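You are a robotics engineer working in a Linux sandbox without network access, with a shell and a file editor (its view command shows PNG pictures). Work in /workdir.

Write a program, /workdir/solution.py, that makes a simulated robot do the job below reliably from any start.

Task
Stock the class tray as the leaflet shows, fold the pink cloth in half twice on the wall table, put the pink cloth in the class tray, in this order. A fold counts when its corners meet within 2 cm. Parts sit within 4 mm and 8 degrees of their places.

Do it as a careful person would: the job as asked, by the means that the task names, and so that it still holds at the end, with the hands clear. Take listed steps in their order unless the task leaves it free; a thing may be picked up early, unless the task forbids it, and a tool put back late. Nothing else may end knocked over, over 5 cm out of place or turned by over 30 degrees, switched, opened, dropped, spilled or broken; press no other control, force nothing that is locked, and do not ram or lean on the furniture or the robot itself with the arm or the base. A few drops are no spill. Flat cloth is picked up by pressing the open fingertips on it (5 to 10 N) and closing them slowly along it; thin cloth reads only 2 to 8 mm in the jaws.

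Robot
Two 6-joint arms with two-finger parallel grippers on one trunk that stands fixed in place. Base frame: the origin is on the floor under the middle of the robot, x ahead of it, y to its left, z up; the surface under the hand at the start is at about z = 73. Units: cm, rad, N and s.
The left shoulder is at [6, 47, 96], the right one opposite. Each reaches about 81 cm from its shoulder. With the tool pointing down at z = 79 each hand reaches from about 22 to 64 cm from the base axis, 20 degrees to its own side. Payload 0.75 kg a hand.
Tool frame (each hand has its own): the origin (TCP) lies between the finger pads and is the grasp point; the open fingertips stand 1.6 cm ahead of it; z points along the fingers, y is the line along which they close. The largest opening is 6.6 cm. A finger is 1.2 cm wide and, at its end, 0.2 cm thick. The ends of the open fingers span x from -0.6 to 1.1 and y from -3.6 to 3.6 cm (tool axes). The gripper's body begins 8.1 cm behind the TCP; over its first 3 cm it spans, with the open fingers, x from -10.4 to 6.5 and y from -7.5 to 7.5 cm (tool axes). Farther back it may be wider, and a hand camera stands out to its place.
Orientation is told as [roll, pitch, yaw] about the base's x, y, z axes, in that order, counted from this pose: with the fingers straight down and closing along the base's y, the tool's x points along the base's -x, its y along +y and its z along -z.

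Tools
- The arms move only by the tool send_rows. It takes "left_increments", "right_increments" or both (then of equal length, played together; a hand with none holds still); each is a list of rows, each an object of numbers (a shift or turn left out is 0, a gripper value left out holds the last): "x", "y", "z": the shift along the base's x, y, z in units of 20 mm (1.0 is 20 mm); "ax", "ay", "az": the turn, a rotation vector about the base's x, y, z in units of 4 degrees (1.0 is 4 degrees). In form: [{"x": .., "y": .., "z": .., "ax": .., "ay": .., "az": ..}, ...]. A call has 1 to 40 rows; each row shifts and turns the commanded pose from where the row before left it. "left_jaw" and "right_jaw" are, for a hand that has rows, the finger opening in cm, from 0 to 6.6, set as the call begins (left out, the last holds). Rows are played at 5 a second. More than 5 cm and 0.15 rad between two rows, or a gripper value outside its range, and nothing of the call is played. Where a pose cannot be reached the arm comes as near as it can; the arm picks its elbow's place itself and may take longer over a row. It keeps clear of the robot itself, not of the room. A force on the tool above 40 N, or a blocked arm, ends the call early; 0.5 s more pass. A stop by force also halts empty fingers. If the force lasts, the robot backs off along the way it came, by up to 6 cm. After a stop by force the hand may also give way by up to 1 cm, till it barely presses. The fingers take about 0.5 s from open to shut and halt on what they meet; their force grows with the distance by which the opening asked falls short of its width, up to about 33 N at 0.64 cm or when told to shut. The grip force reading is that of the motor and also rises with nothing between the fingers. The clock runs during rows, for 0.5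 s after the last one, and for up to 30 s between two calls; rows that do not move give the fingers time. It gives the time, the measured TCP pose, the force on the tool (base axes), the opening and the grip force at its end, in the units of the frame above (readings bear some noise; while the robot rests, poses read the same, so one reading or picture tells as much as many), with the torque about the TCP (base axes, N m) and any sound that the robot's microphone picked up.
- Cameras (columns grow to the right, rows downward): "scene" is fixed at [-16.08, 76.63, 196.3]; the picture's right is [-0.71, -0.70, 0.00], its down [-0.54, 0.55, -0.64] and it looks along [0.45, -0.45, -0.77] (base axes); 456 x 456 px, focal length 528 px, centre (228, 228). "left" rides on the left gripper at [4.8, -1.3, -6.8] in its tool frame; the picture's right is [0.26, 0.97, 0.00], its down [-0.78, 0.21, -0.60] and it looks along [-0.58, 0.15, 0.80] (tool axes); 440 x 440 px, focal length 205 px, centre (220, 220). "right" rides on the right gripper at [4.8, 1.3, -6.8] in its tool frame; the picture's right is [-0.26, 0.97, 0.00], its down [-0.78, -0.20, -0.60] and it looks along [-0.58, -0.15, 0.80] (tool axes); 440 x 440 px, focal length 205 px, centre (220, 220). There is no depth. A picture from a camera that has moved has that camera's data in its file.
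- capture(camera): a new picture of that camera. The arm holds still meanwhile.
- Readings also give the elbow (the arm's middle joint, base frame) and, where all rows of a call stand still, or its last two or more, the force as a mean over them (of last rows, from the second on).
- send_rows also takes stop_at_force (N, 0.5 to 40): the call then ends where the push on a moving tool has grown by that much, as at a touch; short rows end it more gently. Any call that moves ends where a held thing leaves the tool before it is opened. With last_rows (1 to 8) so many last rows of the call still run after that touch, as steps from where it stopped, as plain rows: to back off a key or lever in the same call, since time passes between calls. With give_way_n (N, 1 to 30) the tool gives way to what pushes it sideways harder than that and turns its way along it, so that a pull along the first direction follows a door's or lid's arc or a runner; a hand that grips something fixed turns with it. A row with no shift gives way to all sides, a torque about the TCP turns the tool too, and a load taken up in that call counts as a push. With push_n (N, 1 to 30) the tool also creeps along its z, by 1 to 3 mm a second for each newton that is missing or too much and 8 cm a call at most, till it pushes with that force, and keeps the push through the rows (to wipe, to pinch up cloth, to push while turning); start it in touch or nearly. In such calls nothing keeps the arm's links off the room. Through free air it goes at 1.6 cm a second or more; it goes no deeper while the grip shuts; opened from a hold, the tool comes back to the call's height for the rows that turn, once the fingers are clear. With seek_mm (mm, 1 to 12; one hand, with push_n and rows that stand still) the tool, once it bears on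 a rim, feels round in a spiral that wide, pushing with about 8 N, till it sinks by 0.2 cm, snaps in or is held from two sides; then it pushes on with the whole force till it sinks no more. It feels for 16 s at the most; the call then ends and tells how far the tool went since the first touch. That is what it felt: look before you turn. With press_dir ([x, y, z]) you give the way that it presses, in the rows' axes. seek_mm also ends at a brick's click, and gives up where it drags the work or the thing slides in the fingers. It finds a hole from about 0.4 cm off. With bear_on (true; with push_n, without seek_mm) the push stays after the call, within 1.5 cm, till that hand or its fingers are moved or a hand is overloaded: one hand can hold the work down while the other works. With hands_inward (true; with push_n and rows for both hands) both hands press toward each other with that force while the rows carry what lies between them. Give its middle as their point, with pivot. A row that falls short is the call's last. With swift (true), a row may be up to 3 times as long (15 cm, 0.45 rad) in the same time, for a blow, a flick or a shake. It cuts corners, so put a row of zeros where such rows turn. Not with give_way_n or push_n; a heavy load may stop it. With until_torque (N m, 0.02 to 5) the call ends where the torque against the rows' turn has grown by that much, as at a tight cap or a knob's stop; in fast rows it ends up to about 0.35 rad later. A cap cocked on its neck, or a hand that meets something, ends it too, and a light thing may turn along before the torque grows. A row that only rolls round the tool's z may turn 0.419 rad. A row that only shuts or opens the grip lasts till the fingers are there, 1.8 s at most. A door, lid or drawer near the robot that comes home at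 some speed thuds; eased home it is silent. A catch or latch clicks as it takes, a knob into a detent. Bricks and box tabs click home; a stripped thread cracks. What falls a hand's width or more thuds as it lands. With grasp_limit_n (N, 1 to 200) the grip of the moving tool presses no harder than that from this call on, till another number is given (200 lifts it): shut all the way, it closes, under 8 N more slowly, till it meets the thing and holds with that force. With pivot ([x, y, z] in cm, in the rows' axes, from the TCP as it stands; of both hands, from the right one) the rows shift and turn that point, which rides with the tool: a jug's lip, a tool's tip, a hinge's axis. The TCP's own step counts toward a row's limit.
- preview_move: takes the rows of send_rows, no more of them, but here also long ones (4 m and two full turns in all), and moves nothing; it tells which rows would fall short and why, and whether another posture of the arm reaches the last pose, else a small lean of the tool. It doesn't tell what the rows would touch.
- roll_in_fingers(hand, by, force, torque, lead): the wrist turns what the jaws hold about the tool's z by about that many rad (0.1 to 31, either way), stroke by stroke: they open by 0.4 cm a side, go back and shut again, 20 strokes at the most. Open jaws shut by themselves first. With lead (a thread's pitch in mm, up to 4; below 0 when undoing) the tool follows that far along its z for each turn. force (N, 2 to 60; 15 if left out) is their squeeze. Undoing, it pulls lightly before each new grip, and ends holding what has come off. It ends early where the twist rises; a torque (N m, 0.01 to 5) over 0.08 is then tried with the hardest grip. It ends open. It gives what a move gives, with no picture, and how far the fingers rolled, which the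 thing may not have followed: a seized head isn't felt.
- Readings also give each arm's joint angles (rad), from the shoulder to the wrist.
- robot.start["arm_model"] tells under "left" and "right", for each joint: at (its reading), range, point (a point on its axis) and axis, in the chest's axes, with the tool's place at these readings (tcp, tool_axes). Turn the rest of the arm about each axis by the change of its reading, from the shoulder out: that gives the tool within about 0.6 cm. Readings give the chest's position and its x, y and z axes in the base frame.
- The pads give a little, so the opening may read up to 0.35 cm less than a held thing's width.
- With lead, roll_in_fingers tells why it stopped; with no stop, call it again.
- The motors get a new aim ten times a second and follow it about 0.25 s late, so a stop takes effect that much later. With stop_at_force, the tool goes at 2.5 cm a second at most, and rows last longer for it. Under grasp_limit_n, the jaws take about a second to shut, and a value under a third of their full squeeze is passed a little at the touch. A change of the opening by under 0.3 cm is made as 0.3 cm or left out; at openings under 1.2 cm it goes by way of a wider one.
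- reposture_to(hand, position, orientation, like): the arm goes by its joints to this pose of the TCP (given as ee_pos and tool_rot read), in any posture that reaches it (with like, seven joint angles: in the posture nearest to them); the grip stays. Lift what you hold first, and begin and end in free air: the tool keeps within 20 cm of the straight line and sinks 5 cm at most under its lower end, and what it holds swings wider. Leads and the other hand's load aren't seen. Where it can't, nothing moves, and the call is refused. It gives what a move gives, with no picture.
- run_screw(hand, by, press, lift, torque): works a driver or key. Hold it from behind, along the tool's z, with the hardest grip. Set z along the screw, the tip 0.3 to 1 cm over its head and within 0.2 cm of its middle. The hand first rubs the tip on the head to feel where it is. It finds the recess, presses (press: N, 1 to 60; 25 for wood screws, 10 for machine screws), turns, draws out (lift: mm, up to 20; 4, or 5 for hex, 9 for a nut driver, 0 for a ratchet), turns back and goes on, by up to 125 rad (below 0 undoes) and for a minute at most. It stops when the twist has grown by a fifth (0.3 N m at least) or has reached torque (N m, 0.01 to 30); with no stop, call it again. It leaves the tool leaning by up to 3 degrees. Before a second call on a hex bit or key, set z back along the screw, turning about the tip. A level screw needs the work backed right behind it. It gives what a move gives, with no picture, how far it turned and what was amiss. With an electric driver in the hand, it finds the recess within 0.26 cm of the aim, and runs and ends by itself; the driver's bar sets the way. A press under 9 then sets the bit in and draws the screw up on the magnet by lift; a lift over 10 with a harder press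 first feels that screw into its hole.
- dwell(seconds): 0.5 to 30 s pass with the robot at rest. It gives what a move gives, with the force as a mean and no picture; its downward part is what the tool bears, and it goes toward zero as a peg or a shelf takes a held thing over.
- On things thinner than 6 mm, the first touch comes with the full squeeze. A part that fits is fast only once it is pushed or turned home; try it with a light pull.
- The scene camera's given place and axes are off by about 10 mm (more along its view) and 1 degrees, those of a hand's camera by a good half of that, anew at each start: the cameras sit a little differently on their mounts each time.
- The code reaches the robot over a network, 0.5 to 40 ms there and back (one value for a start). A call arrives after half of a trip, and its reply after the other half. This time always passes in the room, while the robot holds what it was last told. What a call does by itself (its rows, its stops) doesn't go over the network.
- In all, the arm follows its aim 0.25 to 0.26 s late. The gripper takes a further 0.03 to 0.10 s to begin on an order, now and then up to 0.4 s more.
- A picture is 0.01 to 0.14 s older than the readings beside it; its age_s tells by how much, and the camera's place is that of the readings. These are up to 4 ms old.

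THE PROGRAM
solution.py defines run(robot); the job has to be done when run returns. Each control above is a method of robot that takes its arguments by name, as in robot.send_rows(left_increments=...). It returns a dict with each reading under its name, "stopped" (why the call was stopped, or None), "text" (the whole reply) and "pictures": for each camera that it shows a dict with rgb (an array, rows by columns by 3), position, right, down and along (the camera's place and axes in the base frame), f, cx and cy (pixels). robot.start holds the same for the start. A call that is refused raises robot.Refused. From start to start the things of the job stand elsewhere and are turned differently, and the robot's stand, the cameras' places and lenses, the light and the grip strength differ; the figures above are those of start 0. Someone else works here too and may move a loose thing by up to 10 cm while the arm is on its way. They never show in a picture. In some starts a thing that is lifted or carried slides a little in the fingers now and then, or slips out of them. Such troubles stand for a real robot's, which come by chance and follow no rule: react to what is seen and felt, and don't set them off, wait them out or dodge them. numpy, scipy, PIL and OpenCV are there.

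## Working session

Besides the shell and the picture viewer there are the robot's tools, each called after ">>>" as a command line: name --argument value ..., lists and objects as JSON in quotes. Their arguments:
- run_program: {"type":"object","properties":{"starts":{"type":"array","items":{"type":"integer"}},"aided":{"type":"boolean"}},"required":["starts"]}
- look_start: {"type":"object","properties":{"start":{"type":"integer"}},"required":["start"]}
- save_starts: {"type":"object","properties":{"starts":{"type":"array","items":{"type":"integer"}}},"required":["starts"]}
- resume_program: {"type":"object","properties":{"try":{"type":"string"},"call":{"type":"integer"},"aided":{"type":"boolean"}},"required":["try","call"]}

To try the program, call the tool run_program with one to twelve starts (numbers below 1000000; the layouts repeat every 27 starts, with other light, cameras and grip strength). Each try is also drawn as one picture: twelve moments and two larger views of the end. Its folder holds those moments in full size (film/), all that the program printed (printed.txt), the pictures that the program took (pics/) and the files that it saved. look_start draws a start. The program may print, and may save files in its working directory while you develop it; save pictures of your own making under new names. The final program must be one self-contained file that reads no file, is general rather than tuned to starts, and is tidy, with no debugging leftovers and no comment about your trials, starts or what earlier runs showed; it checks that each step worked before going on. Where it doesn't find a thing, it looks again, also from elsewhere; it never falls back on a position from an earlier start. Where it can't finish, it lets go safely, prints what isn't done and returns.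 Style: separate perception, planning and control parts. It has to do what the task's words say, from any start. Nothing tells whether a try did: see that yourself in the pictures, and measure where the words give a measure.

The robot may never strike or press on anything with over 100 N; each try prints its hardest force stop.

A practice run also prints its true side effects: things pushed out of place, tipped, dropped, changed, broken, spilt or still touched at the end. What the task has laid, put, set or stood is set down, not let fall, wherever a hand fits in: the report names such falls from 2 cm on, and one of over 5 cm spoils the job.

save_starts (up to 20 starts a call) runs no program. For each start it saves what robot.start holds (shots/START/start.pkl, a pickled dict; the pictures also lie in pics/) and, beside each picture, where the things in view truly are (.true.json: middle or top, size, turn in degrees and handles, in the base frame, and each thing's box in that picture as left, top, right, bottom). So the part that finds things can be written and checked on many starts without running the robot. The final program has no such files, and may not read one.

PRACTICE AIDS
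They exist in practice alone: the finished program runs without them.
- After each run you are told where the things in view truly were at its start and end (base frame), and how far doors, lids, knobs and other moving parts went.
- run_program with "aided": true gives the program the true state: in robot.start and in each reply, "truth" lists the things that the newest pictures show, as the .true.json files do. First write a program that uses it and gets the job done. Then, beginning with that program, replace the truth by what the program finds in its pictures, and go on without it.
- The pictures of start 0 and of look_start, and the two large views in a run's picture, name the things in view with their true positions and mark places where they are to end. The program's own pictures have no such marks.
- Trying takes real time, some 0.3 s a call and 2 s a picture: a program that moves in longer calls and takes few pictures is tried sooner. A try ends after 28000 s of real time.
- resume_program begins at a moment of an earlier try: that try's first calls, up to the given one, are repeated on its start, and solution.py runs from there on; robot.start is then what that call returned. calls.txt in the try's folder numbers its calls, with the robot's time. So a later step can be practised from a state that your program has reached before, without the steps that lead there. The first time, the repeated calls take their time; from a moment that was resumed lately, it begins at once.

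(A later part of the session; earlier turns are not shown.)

```bash
cd /workdir && cat src/b_view.py src/m_arm.py
```

```text
# ======================================================================================
# Perception: pictures, edges and the hand cameras
# ======================================================================================

class View:
    """A picture with the camera's pose (axes: right, down, along) and the pixels that can be used."""

    def __init__(self, picture, gains=1.0):
        self.rgb = cv2.GaussianBlur(picture["rgb"].astype(np.float32), (0, 0), 0.7) * np.float32(gains)
        self.camera = Pose(picture["position"], np.c_[picture["right"], picture["down"], picture["along"]])
        self.f = picture["f"]
        self.centre = np.array([picture["cx"], picture["cy"]]) - 0.5
        self.free = np.zeros(self.rgb.shape[:2], np.uint8)
        self.free[3:-3, 3:-3] = 1
        self.q = self.tool = None

    def project(self, points):
        local = self.camera.local(points)
        return local[..., :2] / np.maximum(local[..., 2:], 0.05) * self.f + self.centre

    def rays(self, pixels):
        flat = (np.asarray(pixels, float) - self.centre) / self.f
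        return np.concatenate([flat, np.ones_like(flat[..., :1])], -1) @ self.camera.R.T

    def on_level(self, pixels, z):
        rays = self.rays(pixels)
        return self.camera.p + rays * ((z - self.camera.p[2]) / np.minimum(rays[..., 2:], -0.02))

    def sample(self, pixels, image=None, method=cv2.INTER_LINEAR):
        image = self.rgb if image is None else image
        grid = np.clip(pixels, -9, 999).astype(np.float32)
        if grid.size == 0:
            return np.zeros(grid.shape[:-1] + image.shape[2:], image.dtype)
        values = cv2.remap(image, grid.reshape(-1, grid.shape[-2], 2), None, method, borderMode=cv2.BORDER_REPLICATE)
        return values.reshape(grid.shape[:-1] + image.shape[2:])

    def sees(self, pixels):
        return self.sample(pixels, self.free, cv2.INTER_NEAREST) > 0

    def normals(self, points, tangents, toward):
        """Pixels of edge points and the edges' normals in the picture, on the side of `toward`."""
        pixels = self.project(points)
        along = unit(self.project(points + 0.01 * tangents) - pixels)
        normals = np.c_[-along[:, 1], along[:, 0]]
        side = ((self.project(points + 0.01 * toward) - pixels) * normals).sum(1, keepdims=True)
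        return pixels, np.where(side < 0, -normals, normals)

    def profiles(self, pixels, normals, reach, image=None):
        """The picture along each normal, at half-pixel steps from -reach - 1 to reach + 1."""
        steps = np.arange(-reach - 1, reach + 1.01, 0.5)
        line = pixels[:, None] + normals[:, None] * steps[:, None]
        beside = (normals[:, ::-1] * [-1, 1])[:, None]
        return sum(self.sample(line + k * beside, image) for k in (-1, 0, 1)) / 3

    def slopes(self, points, normals):
        """How many pixels each point moves along its normal for each cm that it shifts."""
        local = self.camera.local(points)
        depth = np.maximum(local[:, 2:], 0.5)
        inward = -(normals * local[:, :2]).sum(1, keepdims=True) / depth
        return np.c_[normals, inward] * self.f / depth @ self.camera.R.T


def rises(profiles):
    return profiles[:, 2:] - profiles[:, :-2]


def peaks(scores, spread=None):
    """Offset (pixels) and height of the peak in each row of scores; `spread` favours near ones."""
    steps = (np.arange(scores.shape[1]) - (scores.shape[1] - 1) / 2) / 2
    weighted = scores if spread is None else scores * np.exp(-0.5 * (steps / spread) ** 2)
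    best = np.argmax(weighted[:, 1:-1], 1) + 1
    before, at, after = (scores[np.arange(len(best)), best + k] for k in (-1, 0, 1))
    between = np.clip(0.5 * (before - after) / np.minimum(before - 2 * at + after, -1e-6), -1, 1)
    return steps[best] + 0.5 * between, at


def robust_step(slopes, misses, weights, scale, stiffness, pull):
    """The parameter step that explains the misses, with outliers damped and a spring toward `pull`."""
    step, spring = np.zeros(slopes.shape[1]), np.diag(np.square(stiffness))
    for width in (4 * scale, 2 * scale, scale, scale):
        w = weights / (1 + ((misses - slopes @ step) / width) ** 2)
        step = np.linalg.solve(slopes.T @ (slopes * w[:, None]) + spring, slopes.T @ (w * misses) + spring @ pull)
    return step


def chroma(rgb):
    """Log ratios of red and of blue to green; they change little with the light's strength."""
    logs = np.log(rgb + np.float32(6))
    return logs[..., 0] - logs[..., 1], logs[..., 2] - logs[..., 1]


class HandCamera:
    """Knows where one hand's camera truly sits, from the sight of its own fingers."""

    FAR_EDGE, NEAR_EDGE = np.array([-0.352, 0.094, -1.0]), np.array([0.21, 0.413, -1.0])

    def __init__(self, kinematics):
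        self.kinematics = kinematics
        self.told = self.mount = None
        self.gains = np.ones(3)

    @staticmethod
    def tip_corners(side, width):
        return (np.array([-0.192, side * (width / 2 + 0.01), 1.615]),
                np.array([0.775, side * (width / 2 + 0.01), 1.605]),
                np.array([0.775, side * (width / 2 + 0.236), 1.605]))

    def finger_edges(self, width):
        edges = []
        for side in (1, -1):
            far, inner, outer = self.tip_corners(side, width)
            far_edge, near_edge = self.FAR_EDGE * [1, side, 1], self.NEAR_EDGE * [1, side, 1]
            edges += [(far + t * far_edge, far_edge, [-1, 0, 0]) for t in np.linspace(0.3, 4.5, 12)]
            edges += [(outer + t * near_edge, near_edge, [1, 0, 0]) for t in np.linspace(0.3, 2.0, 8)]
            edges += [(far + t * (inner - far), inner - far, [0, 0, 1]) for t in np.linspace(0.25, 0.75, 4)]
        return [np.array(column, float) for column in zip(*edges)]

    def find_mount(self, pictures, tools, width):
        """Fit the mount to the outline of the open fingers in pictures taken at the read tool poses."""
        views = [View(picture) for picture in pictures]
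        mounts = [tool.inverse() @ view.camera for tool, view in zip(tools, views)]
        self.told = Pose(np.mean([m.p for m in mounts], 0), Rotation.from_matrix([m.R for m in mounts]).mean().as_matrix())
        view = views[0]
        brightness = np.median([v.rgb.mean(2) for v in views], 0).astype(np.float32)
        points, tangents, outward = self.finger_edges(width)
        error = np.zeros(6)
        for reach in (30, 30, 20, 12, 7, 4, 2, 2):
            view.camera = Pose(self.told.p + error[:3], rot(error[3:]) @ self.told.R)
            pixels, normals = view.normals(points, tangents, outward)
            misses, strength = peaks(rises(view.profiles(pixels, normals, reach, brightness)))
            slopes = -view.slopes(points, normals)
            slopes = np.c_[slopes, np.cross(points - view.camera.p, slopes)]
            weights = np.clip((strength - 5) / 15, 0, 1) * view.sees(pixels)
            error += robust_step(slopes, misses, weights, max(0.3, reach / 3), [0.5] * 3 + [60] * 3, -error)
        self.mount = Pose(self.told.p + error[:3], rot(error[3:]) @ self.told.R)
        return np.median(abs(misses)) < 0.6

    def view(self, picture, q, offsets, width):
        view = View(picture, self.gains)
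        view.q = self.kinematics.inverse(view.camera @ self.told.inverse(), q)
        self.place(view, offsets)
        hidden = np.zeros_like(view.free)
        for side in (1, -1):
            far, inner, outer = self.tip_corners(side, width)
            flip = np.array([1, side, 1])
            bulge = outer + flip * np.array([[0.9, 1.8, -4.2], [1.3, 3.6, -4.6], [1.2, 5.5, -5.5], [-1.5, 5.5, -8.0]])
            outline = np.vstack([far, inner, outer, far + 9.5 * flip * self.FAR_EDGE, inner + [1.0, 0, -5.0], bulge])
            cv2.fillConvexPoly(hidden, cv2.convexHull(view.project(view.tool(outline)).astype(np.int32)), 1)
        view.free &= 1 - cv2.dilate(hidden, np.ones((7, 7), np.uint8))
        return view

    def place(self, view, offsets):
        view.tool = self.kinematics.forward(view.q + offsets)
        view.camera = view.tool @ self.mount


# ======================================================================================
# Control
# ======================================================================================

TOOL_DOWN = np.diag([-1.0, 1.0, -1.0])
ROW_SHIFT, ROW_TURN = 2.0, radians(4.0)


class Lag:
    """How far each soft joint trails its command, learnt while the arm works."""

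    FRICTION = np.radians([0.15, 0.6, 0.3, 0.25, 0.3, 0.3])
    PER_TORQUE = np.radians([0.0, 0.06, 0.04, 0.0, 0.0, 0.0])
    SAG = np.radians([0.0, -0.13, -0.12, 0.0, 0.0, 0.0])

    def __init__(self, kinematics):
        self.kinematics = kinematics
        prior = np.stack([np.zeros(6), self.SAG, self.FRICTION, self.PER_TORQUE], 1)
        self.normal = np.tile(np.diag([0.1, 10.0, 0.5, 30.0]), (6, 1, 1))
        self.moment = np.einsum("jab,jb->ja", self.normal, prior)
        self.weights = prior

    def features(self, q, way):
        load = np.r_[0, self.kinematics.weight_torques(q), 0, 0, 0]
        return np.stack([np.ones(6), load, way, way * abs(load)], 1)

    def expected(self, q, way):
        return (self.features(q, way) * self.weights).sum(1)

    def learn(self, q, way, lag, moved):
        x = self.features(q, way) * moved[:, None]
        self.normal += x[:, :, None] * x[:, None, :]
        self.moment += x * lag[:, None]
        self.weights = np.linalg.solve(self.normal, self.moment[..., None])[..., 0]


class Arm:
    """Moves one hand to true poses, allowing for joint friction and joint offsets."""

    def __init__(self, robot, side):
        self.robot, self.side = robot, side
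        self.kinematics = Kinematics(side)
        self.camera = HandCamera(self.kinematics)
        self.lag = Lag(self.kinematics)
        self.offsets = np.zeros(6)
        self.way, self.turned_at = np.zeros(6), np.zeros(6)
        self.q = np.array(robot.start[side + "_joint angles"])[[0, 1, 3, 4, 5, 6]]
        self.take(robot.start)
        self.aim = self.q.copy()
        self.aim_known = False

    def take(self, reply):
        turn = Rotation.from_euler("xyz", reply[self.side + "_tool_rot"]).as_matrix()
        self.read = Pose(reply[self.side + "_ee_pos"], turn @ TOOL_DOWN)
        self.q = self.kinematics.inverse(self.read, self.q)
        self.width = reply[self.side + "_width"]
        self.force = np.array(reply[self.side + "_contact_force"])
        self.reply = reply

    @property
    def pose(self):
        return self.kinematics.forward(self.q + self.offsets)

    def angles(self, pose, near=None):
        """The joint readings at which the tool truly has this pose."""
        return self.kinematics.inverse(pose, (self.q if near is None else near) + self.offsets) - self.offsets

    def jump(self, pose):
        """Go to a pose through free air by the joints; the command is exactly known afterwards."""
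        q = self.kinematics.inverse(pose) - self.offsets
        self.way = np.sign(q - self.q)
        aim = q + self.lag.expected(q, self.way)
        goal = self.kinematics.forward(aim)
        orientation = Rotation.from_matrix(goal.R @ TOOL_DOWN).as_euler("xyz")
        self.take(self.robot.reposture_to(hand=self.side, position=goal.p.tolist(), orientation=orientation.tolist(),
                                          like=np.insert(aim, 2, 0.0).tolist()))
        self.aim, self.aim_known = aim, True

    def trace(self, poses, step):
        """Joint angles along straight lines through the poses, easing out at the end."""
        here, q, angles = self.pose, self.q, []
        for pose in poses:
            shift, turn = here.gap(pose)
            count = max(1, ceil(shift / step), ceil(turn / (0.035 * step)))
            for share in np.arange(1, count + 1) / count:
                q = self.angles(here.toward(pose, share), q)
                angles.append(q)
            here = pose
        before = angles[-2] if len(angles) > 1 else self.q
        if abs(q - before).max() > 0.02:
            angles.insert(-1, 0.25 * before + 0.75 * q)
        return angles

    def aims(self, angles):
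        """Commands that lead each joint by its friction in the way that it turns."""
        aims, last, self.turned_at = [], self.q, self.q
        for q in angles:
            turning = abs(q - last) > radians(0.1)
            way = np.where(turning, np.sign(q - last), self.way)
            self.turned_at = np.where(way != self.way, last, self.turned_at)
            self.way, last = way, np.where(turning, q, last)
            aims.append(q + self.lag.expected(q, self.way))
        return aims

    def rows(self, aims):
        rows, here = [], self.kinematics.forward(self.aim)
        for aim in aims:
            pose = self.kinematics.forward(aim)
            shift, turn = here.gap(pose)
            count = max(1, ceil(shift / 4.8), ceil(turn / 0.145))
            values = np.r_[(pose.p - here.p) / ROW_SHIFT, rot_vector(pose.R @ here.R.T) / ROW_TURN] / count
            rows += [dict(zip(("x", "y", "z", "ax", "ay", "az"), values.tolist()))] * count
            here = pose
        self.aim = aims[-1]
        return rows

    def send(self, rows, jaw=None, **options):
        for first in range(0, len(rows), 40):
            call = {self.side + "_increments": rows[first:first + 40], **options}
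            if jaw is not None:
                call[self.side + "_jaw"] = float(jaw)
            self.take(self.robot.send_rows(**call))
            if self.reply["stopped"]:
                self.guess_aim(0.0)
                return False
        return True

    def guess_aim(self, friction=1.0):
        """Reckon the command from the readings after a call has changed it by itself."""
        self.aim = self.q + friction * self.lag.expected(self.q, self.way)
        self.aim_known = False

    def review(self):
        """Learn from the joints that have just slid: their lag if the command is known, else the command."""
        slid = (self.q - self.turned_at) * self.way
        if self.aim_known:
            self.lag.learn(self.q, self.way, self.aim - self.q, slid > radians(1.0))
        else:
            self.aim = np.where(slid > radians(0.6), self.q + self.lag.expected(self.q, self.way), self.aim)

    def move(self, *poses, step=3.0, jaw=None):
        done = self.send(self.rows(self.aims(self.trace(poses, step))), jaw)
        if done:
            self.review()
        return done

    def jaws(self, width, rows=2, **options):
        self.send([{}] * rows, width, **options)
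        return self.width

    def picture(self):
        return self.robot.capture(camera=self.side)["pictures"][self.side]

    def look(self):
        return self.camera.view(self.picture(), self.q, self.offsets, self.width)


def move_together(arms, paths, **options):
    """Move both hands along paths with equally many close poses."""
    rows = []
    for arm, path in zip(arms, paths):
        angles = [arm.q]
        for pose in path:
            angles.append(arm.angles(pose, angles[-1]))
        rows.append(arm.rows(arm.aims(angles[1:])))
    count = max(map(len, rows))
    rows = [r + [{}] * (count - len(r)) for r in rows]
    for first in range(0, count, 40):
        reply = arms[0].robot.send_rows(**{arm.side + "_increments": r[first:first + 40] for arm, r in zip(arms, rows)},
                                        **options)
        for arm in arms:
            arm.take(reply)
            if reply["stopped"]:
                arm.guess_aim(0.0)
        if reply["stopped"]:
            return False
    for arm in arms:
        arm.review()
    return True
```

```bash
cd /workdir && cat src/c_cloth.py exp/common.py exp/cl.py exp/cl2.py
```

```text
# ======================================================================================
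# Perception: the cloth, and the arms' joint offsets from its edges
# ======================================================================================

CLOTH_Z = TABLE_Z + 0.12


def cloth_mask(view, least=1500):
    red, blue = chroma(view.rgb)
    pink = (red > 0.28) & (red < 1.15) & (blue > 0.02) & (blue < red * 0.85) & (view.rgb[..., 0] > 55)
    mask = cv2.morphologyEx(pink.astype(np.uint8), cv2.MORPH_OPEN, np.ones((3, 3)))
    _, labels, stats, _ = cv2.connectedComponentsWithStats(mask)
    return (mask & (stats[:, cv2.CC_STAT_AREA] >= least)[labels]).astype(np.uint8)


def cloth_outline(view):
    """Pixels on the cloth's outline, with the outward normals."""
    pixels, normals = [np.zeros((0, 2))], [np.zeros((0, 2))]
    for contour in cv2.findContours(cloth_mask(view), cv2.RETR_EXTERNAL, cv2.CHAIN_APPROX_NONE)[0]:
        line = contour[:, 0].astype(float)
        along = unit(np.roll(line, -5, 0) - np.roll(line, 5, 0))
        pixels.append(line[::4])
        normals.append((along[:, ::-1] * [-1, 1])[::4])
    pixels, normals = np.vstack(pixels), np.vstack(normals)
    seen = view.sees(pixels) & view.sees(pixels + 4 * normals)
    pixels, normals = pixels[seen], normals[seen]
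    if not len(pixels):
        return pixels, normals
    profiles = view.profiles(pixels, normals, 3)
    offsets, strength = peaks(rises(profiles[..., 1] - profiles[..., 0]))
    clean = (strength > 5) & (profiles[:, -1].mean(1) > 0.4 * profiles[:, 0].mean(1))
    return (pixels + normals * offsets[:, None])[clean], normals[clean]


def table_gains(views):
    """Colour gains that make the table top round the cloth neutral."""
    colours = []
    for view in views:
        pixels, normals = cloth_outline(view)
        colours.append(view.sample(pixels + 5 * normals))
    colours = np.vstack(colours)
    return 1 / np.median(colours / colours.mean(1, keepdims=True), 0)


def find_offsets(camera, views):
    """The joint offsets that make the open cloth's four edges agree in all views, and its corners."""
    outlines = [cloth_outline(view) for view in views]
    points = [view.on_level(pixels, CLOTH_Z) for view, (pixels, _) in zip(views, outlines)]
    tangents = [unit(view.on_level(pixels + normals[:, ::-1] * [-1, 1], CLOTH_Z) - p)
                for view, (pixels, normals), p in zip(views, outlines, points)]
    facing = np.concatenate([np.arctan2(t[:, 0], -t[:, 1]) for t in tangents])
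    if len(facing) < 200:
        raise Trouble("the cloth is not in sight")
    yaw = np.angle(np.exp(4j * facing).sum()) / 4
    sides = np.round((facing - yaw) / (pi / 2)).astype(int) % 4
    usable = np.cos(4 * (facing - yaw)) > 0.3
    if min(np.bincount(sides[usable], minlength=4)) < 10:
        raise Trouble("an edge of the cloth is not in sight")
    points = np.vstack(points)
    middle = np.median(points, 0)
    ranges = np.concatenate([norm(v.on_level(o[0], CLOTH_Z) - v.camera.p, axis=1) for v, o in zip(views, outlines)])
    angles = yaw + np.arange(4) * pi / 2
    spans = [np.median((points[usable & (sides == k)] - middle) @ heading(angles[k])) for k in range(4)]

    def misses(x):
        for view in views:
            camera.place(view, x[:6])
        flat = np.vstack([view.on_level(pixels, CLOTH_Z) for view, (pixels, _) in zip(views, outlines)]) - middle
        across = flat[:, 0] * np.cos(x[6:10])[sides] + flat[:, 1] * np.sin(x[6:10])[sides] - x[10:][sides]
        return (across * views[0].f / ranges)[usable]

    x = np.r_[np.zeros(6), angles, spans]
    stiffness = np.r_[200, 60, 60, 60, 60, 20, np.full(4, 1.0), np.full(4, 0.01)]
    start = x.copy()
    for scale in (12, 6, 3, 1.5, 0.8, 0.8):
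        now = misses(x)
        slopes = np.stack([(misses(x + 1e-4 * e) - now) / 1e-4 for e in np.eye(14)], 1)
        x += robust_step(slopes, -now, np.ones(len(now)), scale, stiffness, start - x)
    spread = np.median(abs(misses(x)))
    lines = np.c_[np.cos(x[6:10]), np.sin(x[6:10])]
    corners = [np.r_[np.linalg.solve(lines[[k - 1, k]], x[10:][[k - 1, k]]), 0] + middle for k in range(4)]
    return x[:6], np.array(corners), spread


def waist_offsets(shoulders, corners):
    """The turn of each arm about its waist that makes both see the cloth in the same place."""
    swing = [np.cross(UP, c - shoulder)[:, :2].ravel() for shoulder, c in zip(shoulders, corners)]
    apart = (corners[1] - corners[0])[:, :2].ravel()
    return np.linalg.lstsq(np.c_[swing[0], -swing[1]], apart, rcond=None)[0]


def edge_points(views):
    """Points on the cloth's outline on the table, with their outward directions."""
    points, facing = [], []
    for view in views:
        pixels, normals = cloth_outline(view)
        flat = view.on_level(pixels, CLOTH_Z)
        along = unit(view.on_level(pixels + normals[:, ::-1] * [-1, 1], CLOTH_Z) - flat)
        points.append(flat)
        facing.append(np.cross(UP, along))
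    return np.vstack(points), np.vstack(facing)


def find_cloth(views, yaw):
    """The corners of the cloth as it lies, anticlockwise from the near right one of a cloth turned by `yaw`."""
    points, facing = edge_points(views)
    if len(points) < 30:
        return None
    angles = np.arctan2(facing[:, 1], facing[:, 0])
    yaw += np.angle(np.exp(4j * (angles - yaw)).sum()) / 4
    middle = np.median(points, 0)
    lines = []
    for k in (2, 3, 0, 1):
        normal = heading(yaw + k * pi / 2)
        along = np.cross(UP, normal)
        side = points[facing @ normal > 0.87] - middle
        if len(side) < 6:
            return None
        level = np.median(side @ normal)
        shift, slope = robust_step(np.c_[np.ones(len(side)), side @ along], side @ normal - level,
                                   np.ones(len(side)), 0.15, [0.01, 3.0], np.zeros(2))
        lines.append(np.r_[(normal - slope * along)[:2], level + shift])
    lines = np.array(lines)
    return np.array([middle + np.r_[np.linalg.solve(lines[[k, (k + 1) % 4], :2], lines[[k, (k + 1) % 4], 2]), 0]
                     for k in range(4)])


import pickle,os,time
np.set_printoptions(precision=2,suppress=True,linewidth=170)
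LOG=[];OUT=open('out.txt','w')
def say(*a): print(*a,file=OUT,flush=True)
class Rec:
    def __init__(s,robot): s.r=robot; s.start=robot.start; s.Refused=robot.Refused; s.last=robot.start; s.truth=robot.start.get('truth'); s.tag=''; s.n=0
    def __getattr__(s,name):
        def call(**k):
            r=getattr(s.r,name)(**k); s.n+=1
            if name=='capture':
                (c,p),=r['pictures'].items(); s.truth=r.get('truth')
                LOG.append(dict(p,cam=c,tag=s.tag,n=s.n,truth=s.truth,state={k:v for k,v in s.last.items() if k not in('pictures','truth','text')}))
            else:
                s.last=r
                if r.get('stopped'): say('STOP',s.n,r['stopped'][:200])
            return r
        return call
def save(**k): pickle.dump(dict(caps=LOG,**k),open('log.pkl','wb'))
def lookpose(arm,x,y,z,daz=0,lean=0,roll=0):
    az=bearing(np.array([x,y,0])-arm.kinematics.shoulder)
    return Pose([x,y,z],tool_axes(az+radians(daz),radians(lean),radians(roll)))
def park(a): a.move(Pose([32,-45*a.kinematics.sign,98],tool_axes(0)),step=4)
def calibrate(robot):
    L,R=Arm(robot,'left'),Arm(robot,'right');cs=[]
    for a in(L,R): a.jump(Pose([32,-45*a.kinematics.sign,100],tool_axes(0)))
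    robot.tag='cloth'
    for a in(L,R):
        s=a.kinematics.sign;P=[];T=[];Q=[]
        for x,y,z,daz,lean,roll in [(32,-14,100,0,0,-20),(36,-4,102,0,10,-55),(42,2,100,0,25,-20),(45,0,96,-35,25,35),(40,-8,90,30,10,-70),(38,-12,90,0,-10,20),(28,-20,88,0,25,0)]:
            a.move(lookpose(a,x,y*s,z,daz*s,lean,roll*s)); P.append(a.picture());T.append(a.read);Q.append(a.q)
        park(a)
        a.camera.find_mount(P,T,a.width)
        a.camera.gains=table_gains([a.camera.view(p,q,a.offsets,a.width) for p,q in zip(P,Q)])
        a.offsets,c,sp=find_offsets(a.camera,[a.camera.view(p,q,a.offsets,a.width) for p,q in zip(P,Q)]);cs.append(c)
    k=min(range(4),key=lambda k:norm(np.roll(cs[1],k,0)-cs[0]));cs[1]=np.roll(cs[1],k,0)
    w=waist_offsets([L.kinematics.shoulder,R.kinematics.shoulder],cs)
    for i,a in enumerate((L,R)):
        a.offsets[0]=w[i]*a.kinematics.sign; cs[i]=a.kinematics.shoulder+(cs[i]-a.kinematics.shoulder)@rot_z(w[i]).T
    c=(cs[0]+cs[1])/2; m=c.mean(0)
    c=np.array([c[np.argmax((c-m)@[sx,sy,0])] for sx,sy in((-1,1),(-1,-1),(1,-1),(1,1))])
    say('offs',np.degrees(L.offsets),np.degrees(R.offsets),'corners',c[:,:2].ravel(),tcloth(robot))
    return L,R,c
def tcloth(robot):
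    t=[t for t in robot.truth or [] if t['name']=='pink cloth']
    return (np.array(t[0]['own_corners']).ravel(),t[0]['top_z'],t[0]['lies_open']) if t else None
def scene(robot,tag):
    robot.tag=tag; robot.capture(camera='scene'); say(tag,robot.n,tcloth(robot))
def startno(robot):
    for i in range(31):
        s=pickle.load(open(f'/workdir/shots/{i}/start.pkl','rb'))
        if norm(np.array(s['left_ee_pos'])-robot.start['left_ee_pos'])<.3 and norm(np.array(s['right_ee_pos'])-robot.start['right_ee_pos'])<.3: return i
    return -1
def reachpose(a,p,least=0):
    az=bearing(p-a.kinematics.shoulder)
    for lean in range(least,70,2):
        P=Pose(p,tool_axes(az,radians(lean)))
        if a.kinematics.reaches(P,2): return P
def tcloth(robot):
    t=[t for t in robot.truth or [] if t['name']=='pink cloth']
    if not t: return None
    c=np.array(t[0]['own_corners']);return ' | '.join(' '.join(map(str,p)) for p in c)+f" top {t[0]['top_z']} open {t[0]['lies_open']} spread {norm(c[:,None]-c,axis=2).max():.1f}"
TIP=np.array([0.29,0,1.6])
def tippose(p,R): return Pose(p-R@TIP,R)
def fitpose(a,p,head,least=0,roll=0,spare=1.5):
    rad=bearing(p-a.kinematics.shoulder);best=None
    for off in range(0,50,5):
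        h=head+np.sign(wrap(rad-head))*min(radians(off),abs(wrap(rad-head)))
        for lean in range(least,52,3):
            Rt=tool_axes(h,radians(lean),roll)
            if all(a.kinematics.reaches(tippose(p+UP*z,Rt),spare) for z in(0,16)):
                c=off+.5*lean
                if best is None or c<best[0]: best=(c,Rt,off,lean)
                break
    if best is None: say('no pose',a.side,p);return tool_axes(rad,.8,roll)
    return best[1]
def both(arms,rows,jaw=None,**k):
    for a in arms:
        k[a.side+'_increments']=[{}]*rows
        if jaw is not None: k[a.side+'_jaw']=jaw
    r=arms[0].robot.send_rows(**k)
    for a in arms:a.take(r)
def glide(arms,goals,step=1.5):
    n=max(max(2,ceil(a.pose.gap(g)[0]/step),ceil(a.pose.gap(g)[1]/.08)) for a,g in zip(arms,goals))
    return move_together(arms,[[a.pose.toward(g,s) for s in np.arange(1,n+1)/n] for a,g in zip(arms,goals)])
def pinch(arms,poses,w,force=6):
    robot=arms[0].robot
    for a,P in zip(arms,poses): a.move(P.shifted(UP*2),jaw=w);a.move(P.shifted(UP*.5),step=1)
    both(arms,3,push_n=force,press_dir=[0,0,-1]);say('pressed',[(a.pose.p-P.p,a.force[2]) for a,P in zip(arms,poses)])
    both(arms,10,0,push_n=force,press_dir=[0,0,-1],grasp_limit_n=6);both(arms,2,0,grasp_limit_n=200)
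    say('shut',[(a.pose.p-P.p,a.width,a.reply[a.side+'_gripper_force']) for a,P in zip(arms,poses)])
    for a in arms:a.look()
    glide(arms,[a.pose.shifted(UP*3) for a in arms],1)
    for a in arms:a.guess_aim()
    say('lift',[(a.width,a.reply[a.side+'_gripper_force']) for a in arms])
def holdpose(a,p,head,way,tilt):
    T=rot(np.cross(UP,way)*tilt)
    for lean in range(0,55,3):
        P=tippose(p,T@tool_axes(head,radians(lean)))
        if a.kinematics.reaches(P,1.5): return P
    say('no pose',a.side,p);return P
def setup(robot,ol,orr):
    L,R=Arm(robot,'left'),Arm(robot,'right');L.offsets=np.radians(ol);R.offsets=np.radians(orr)
    return L,R
def raw(robot,cam): robot.capture(camera=cam)
def own(robot):
    robot.capture(camera='scene');return np.array([t for t in robot.truth if t['name']=='pink cloth'][0]['own_corners'])
def tr_(robot,name,key):
    no=robot.no%27
    import json,glob
    for f in sorted(glob.glob(f'/workdir/shots/{no}/pics/*.true.json')):
        for t in json.load(open(f))['things']:
            if t['name']==name and key in t: return t
def level(arms,force):
    for k in range(2):
        rows={}
        for a in arms:
            t=a.pose.R[2,1];ax=unit(a.pose.R[:,0]*[1,1,0]);v=-np.sign(np.cross(ax,a.pose.R[:,1])[2])*ax*np.clip(2*t,-.03,.03)*(abs(t)>.002)/ROW_TURN
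            rows[a.side+'_increments']=[dict(ax=v[0],ay=v[1]),{},{}]
        r=arms[0].robot.send_rows(**rows,push_n=force,press_dir=[0,0,-1])
        for a in arms:a.take(r)
        say(' level',[(round(degrees(a.pose.R[2,1]),2),a.force[2].item()) for a in arms])
def pinch(arms,poses,w,force=6):
    robot=arms[0].robot
    for a,P in zip(arms,poses): a.move(P.shifted(UP*2),jaw=w);a.move(P.shifted(UP*.4),step=1)
    both(arms,3,push_n=force,press_dir=[0,0,-1]);say('pressed',[(a.pose.p-P.p,a.force[2].item(),round(degrees(a.pose.R[2,1]),1)) for a,P in zip(arms,poses)])
    level(arms,force)
    both(arms,14,0,push_n=force,press_dir=[0,0,-1],grasp_limit_n=6);both(arms,2,0,grasp_limit_n=200)
    say('shut',[(a.pose.p-P.p,a.width,a.reply[a.side+'_gripper_force']) for a,P in zip(arms,poses)])
    glide(arms,[a.pose.shifted(UP*4) for a in arms],1)
    for a in arms:a.guess_aim();a.look()
    say('lift',[(a.width,a.reply[a.side+'_gripper_force']) for a in arms],tcloth(robot))
def lay(arms,length,end,way,heads,tilt,drag=3,top_ok=1.5):
    robot=arms[0].robot
    glide(arms,[a.pose.shifted(UP*(73+length+top_ok+1.5-a.pose(TIP)[2])) for a in arms])
    A=[holdpose(a,e-way*(length+drag)+UP*(length+3),h,way,0) for a,e,h in zip(arms,end,heads)]
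    B=[holdpose(a,e+UP*1.3,h,way,tilt) for a,e,h in zip(arms,end,heads)]
    glide(arms,A);both(arms,4)
    paths=[]
    for e,Pa,Pb in zip(end,A,B):
        path=[]
        for s in np.linspace(0,1,25)[1:]:
            d=s*(length+drag);z=np.interp(d,[0,1.5,4.5,length+drag],[length+1.5,length-1.2,length-2.8,1.3])
            path.append(tippose(e-way*(length+drag-d)+UP*z,Pa.toward(Pb,s).R))
        paths.append(path)
    move_together(arms,paths)
    if norm(arms[0].pose.p-paths[0][-1].p)>2: say(arms[0].reply['text'][:400])
    both(arms,3,2.5)
    glide(arms,[a.pose.shifted(way*3.5+UP*.3) for a in arms],1);glide(arms,[a.pose.shifted(UP*8) for a in arms],2);scene(robot,'laid')
```

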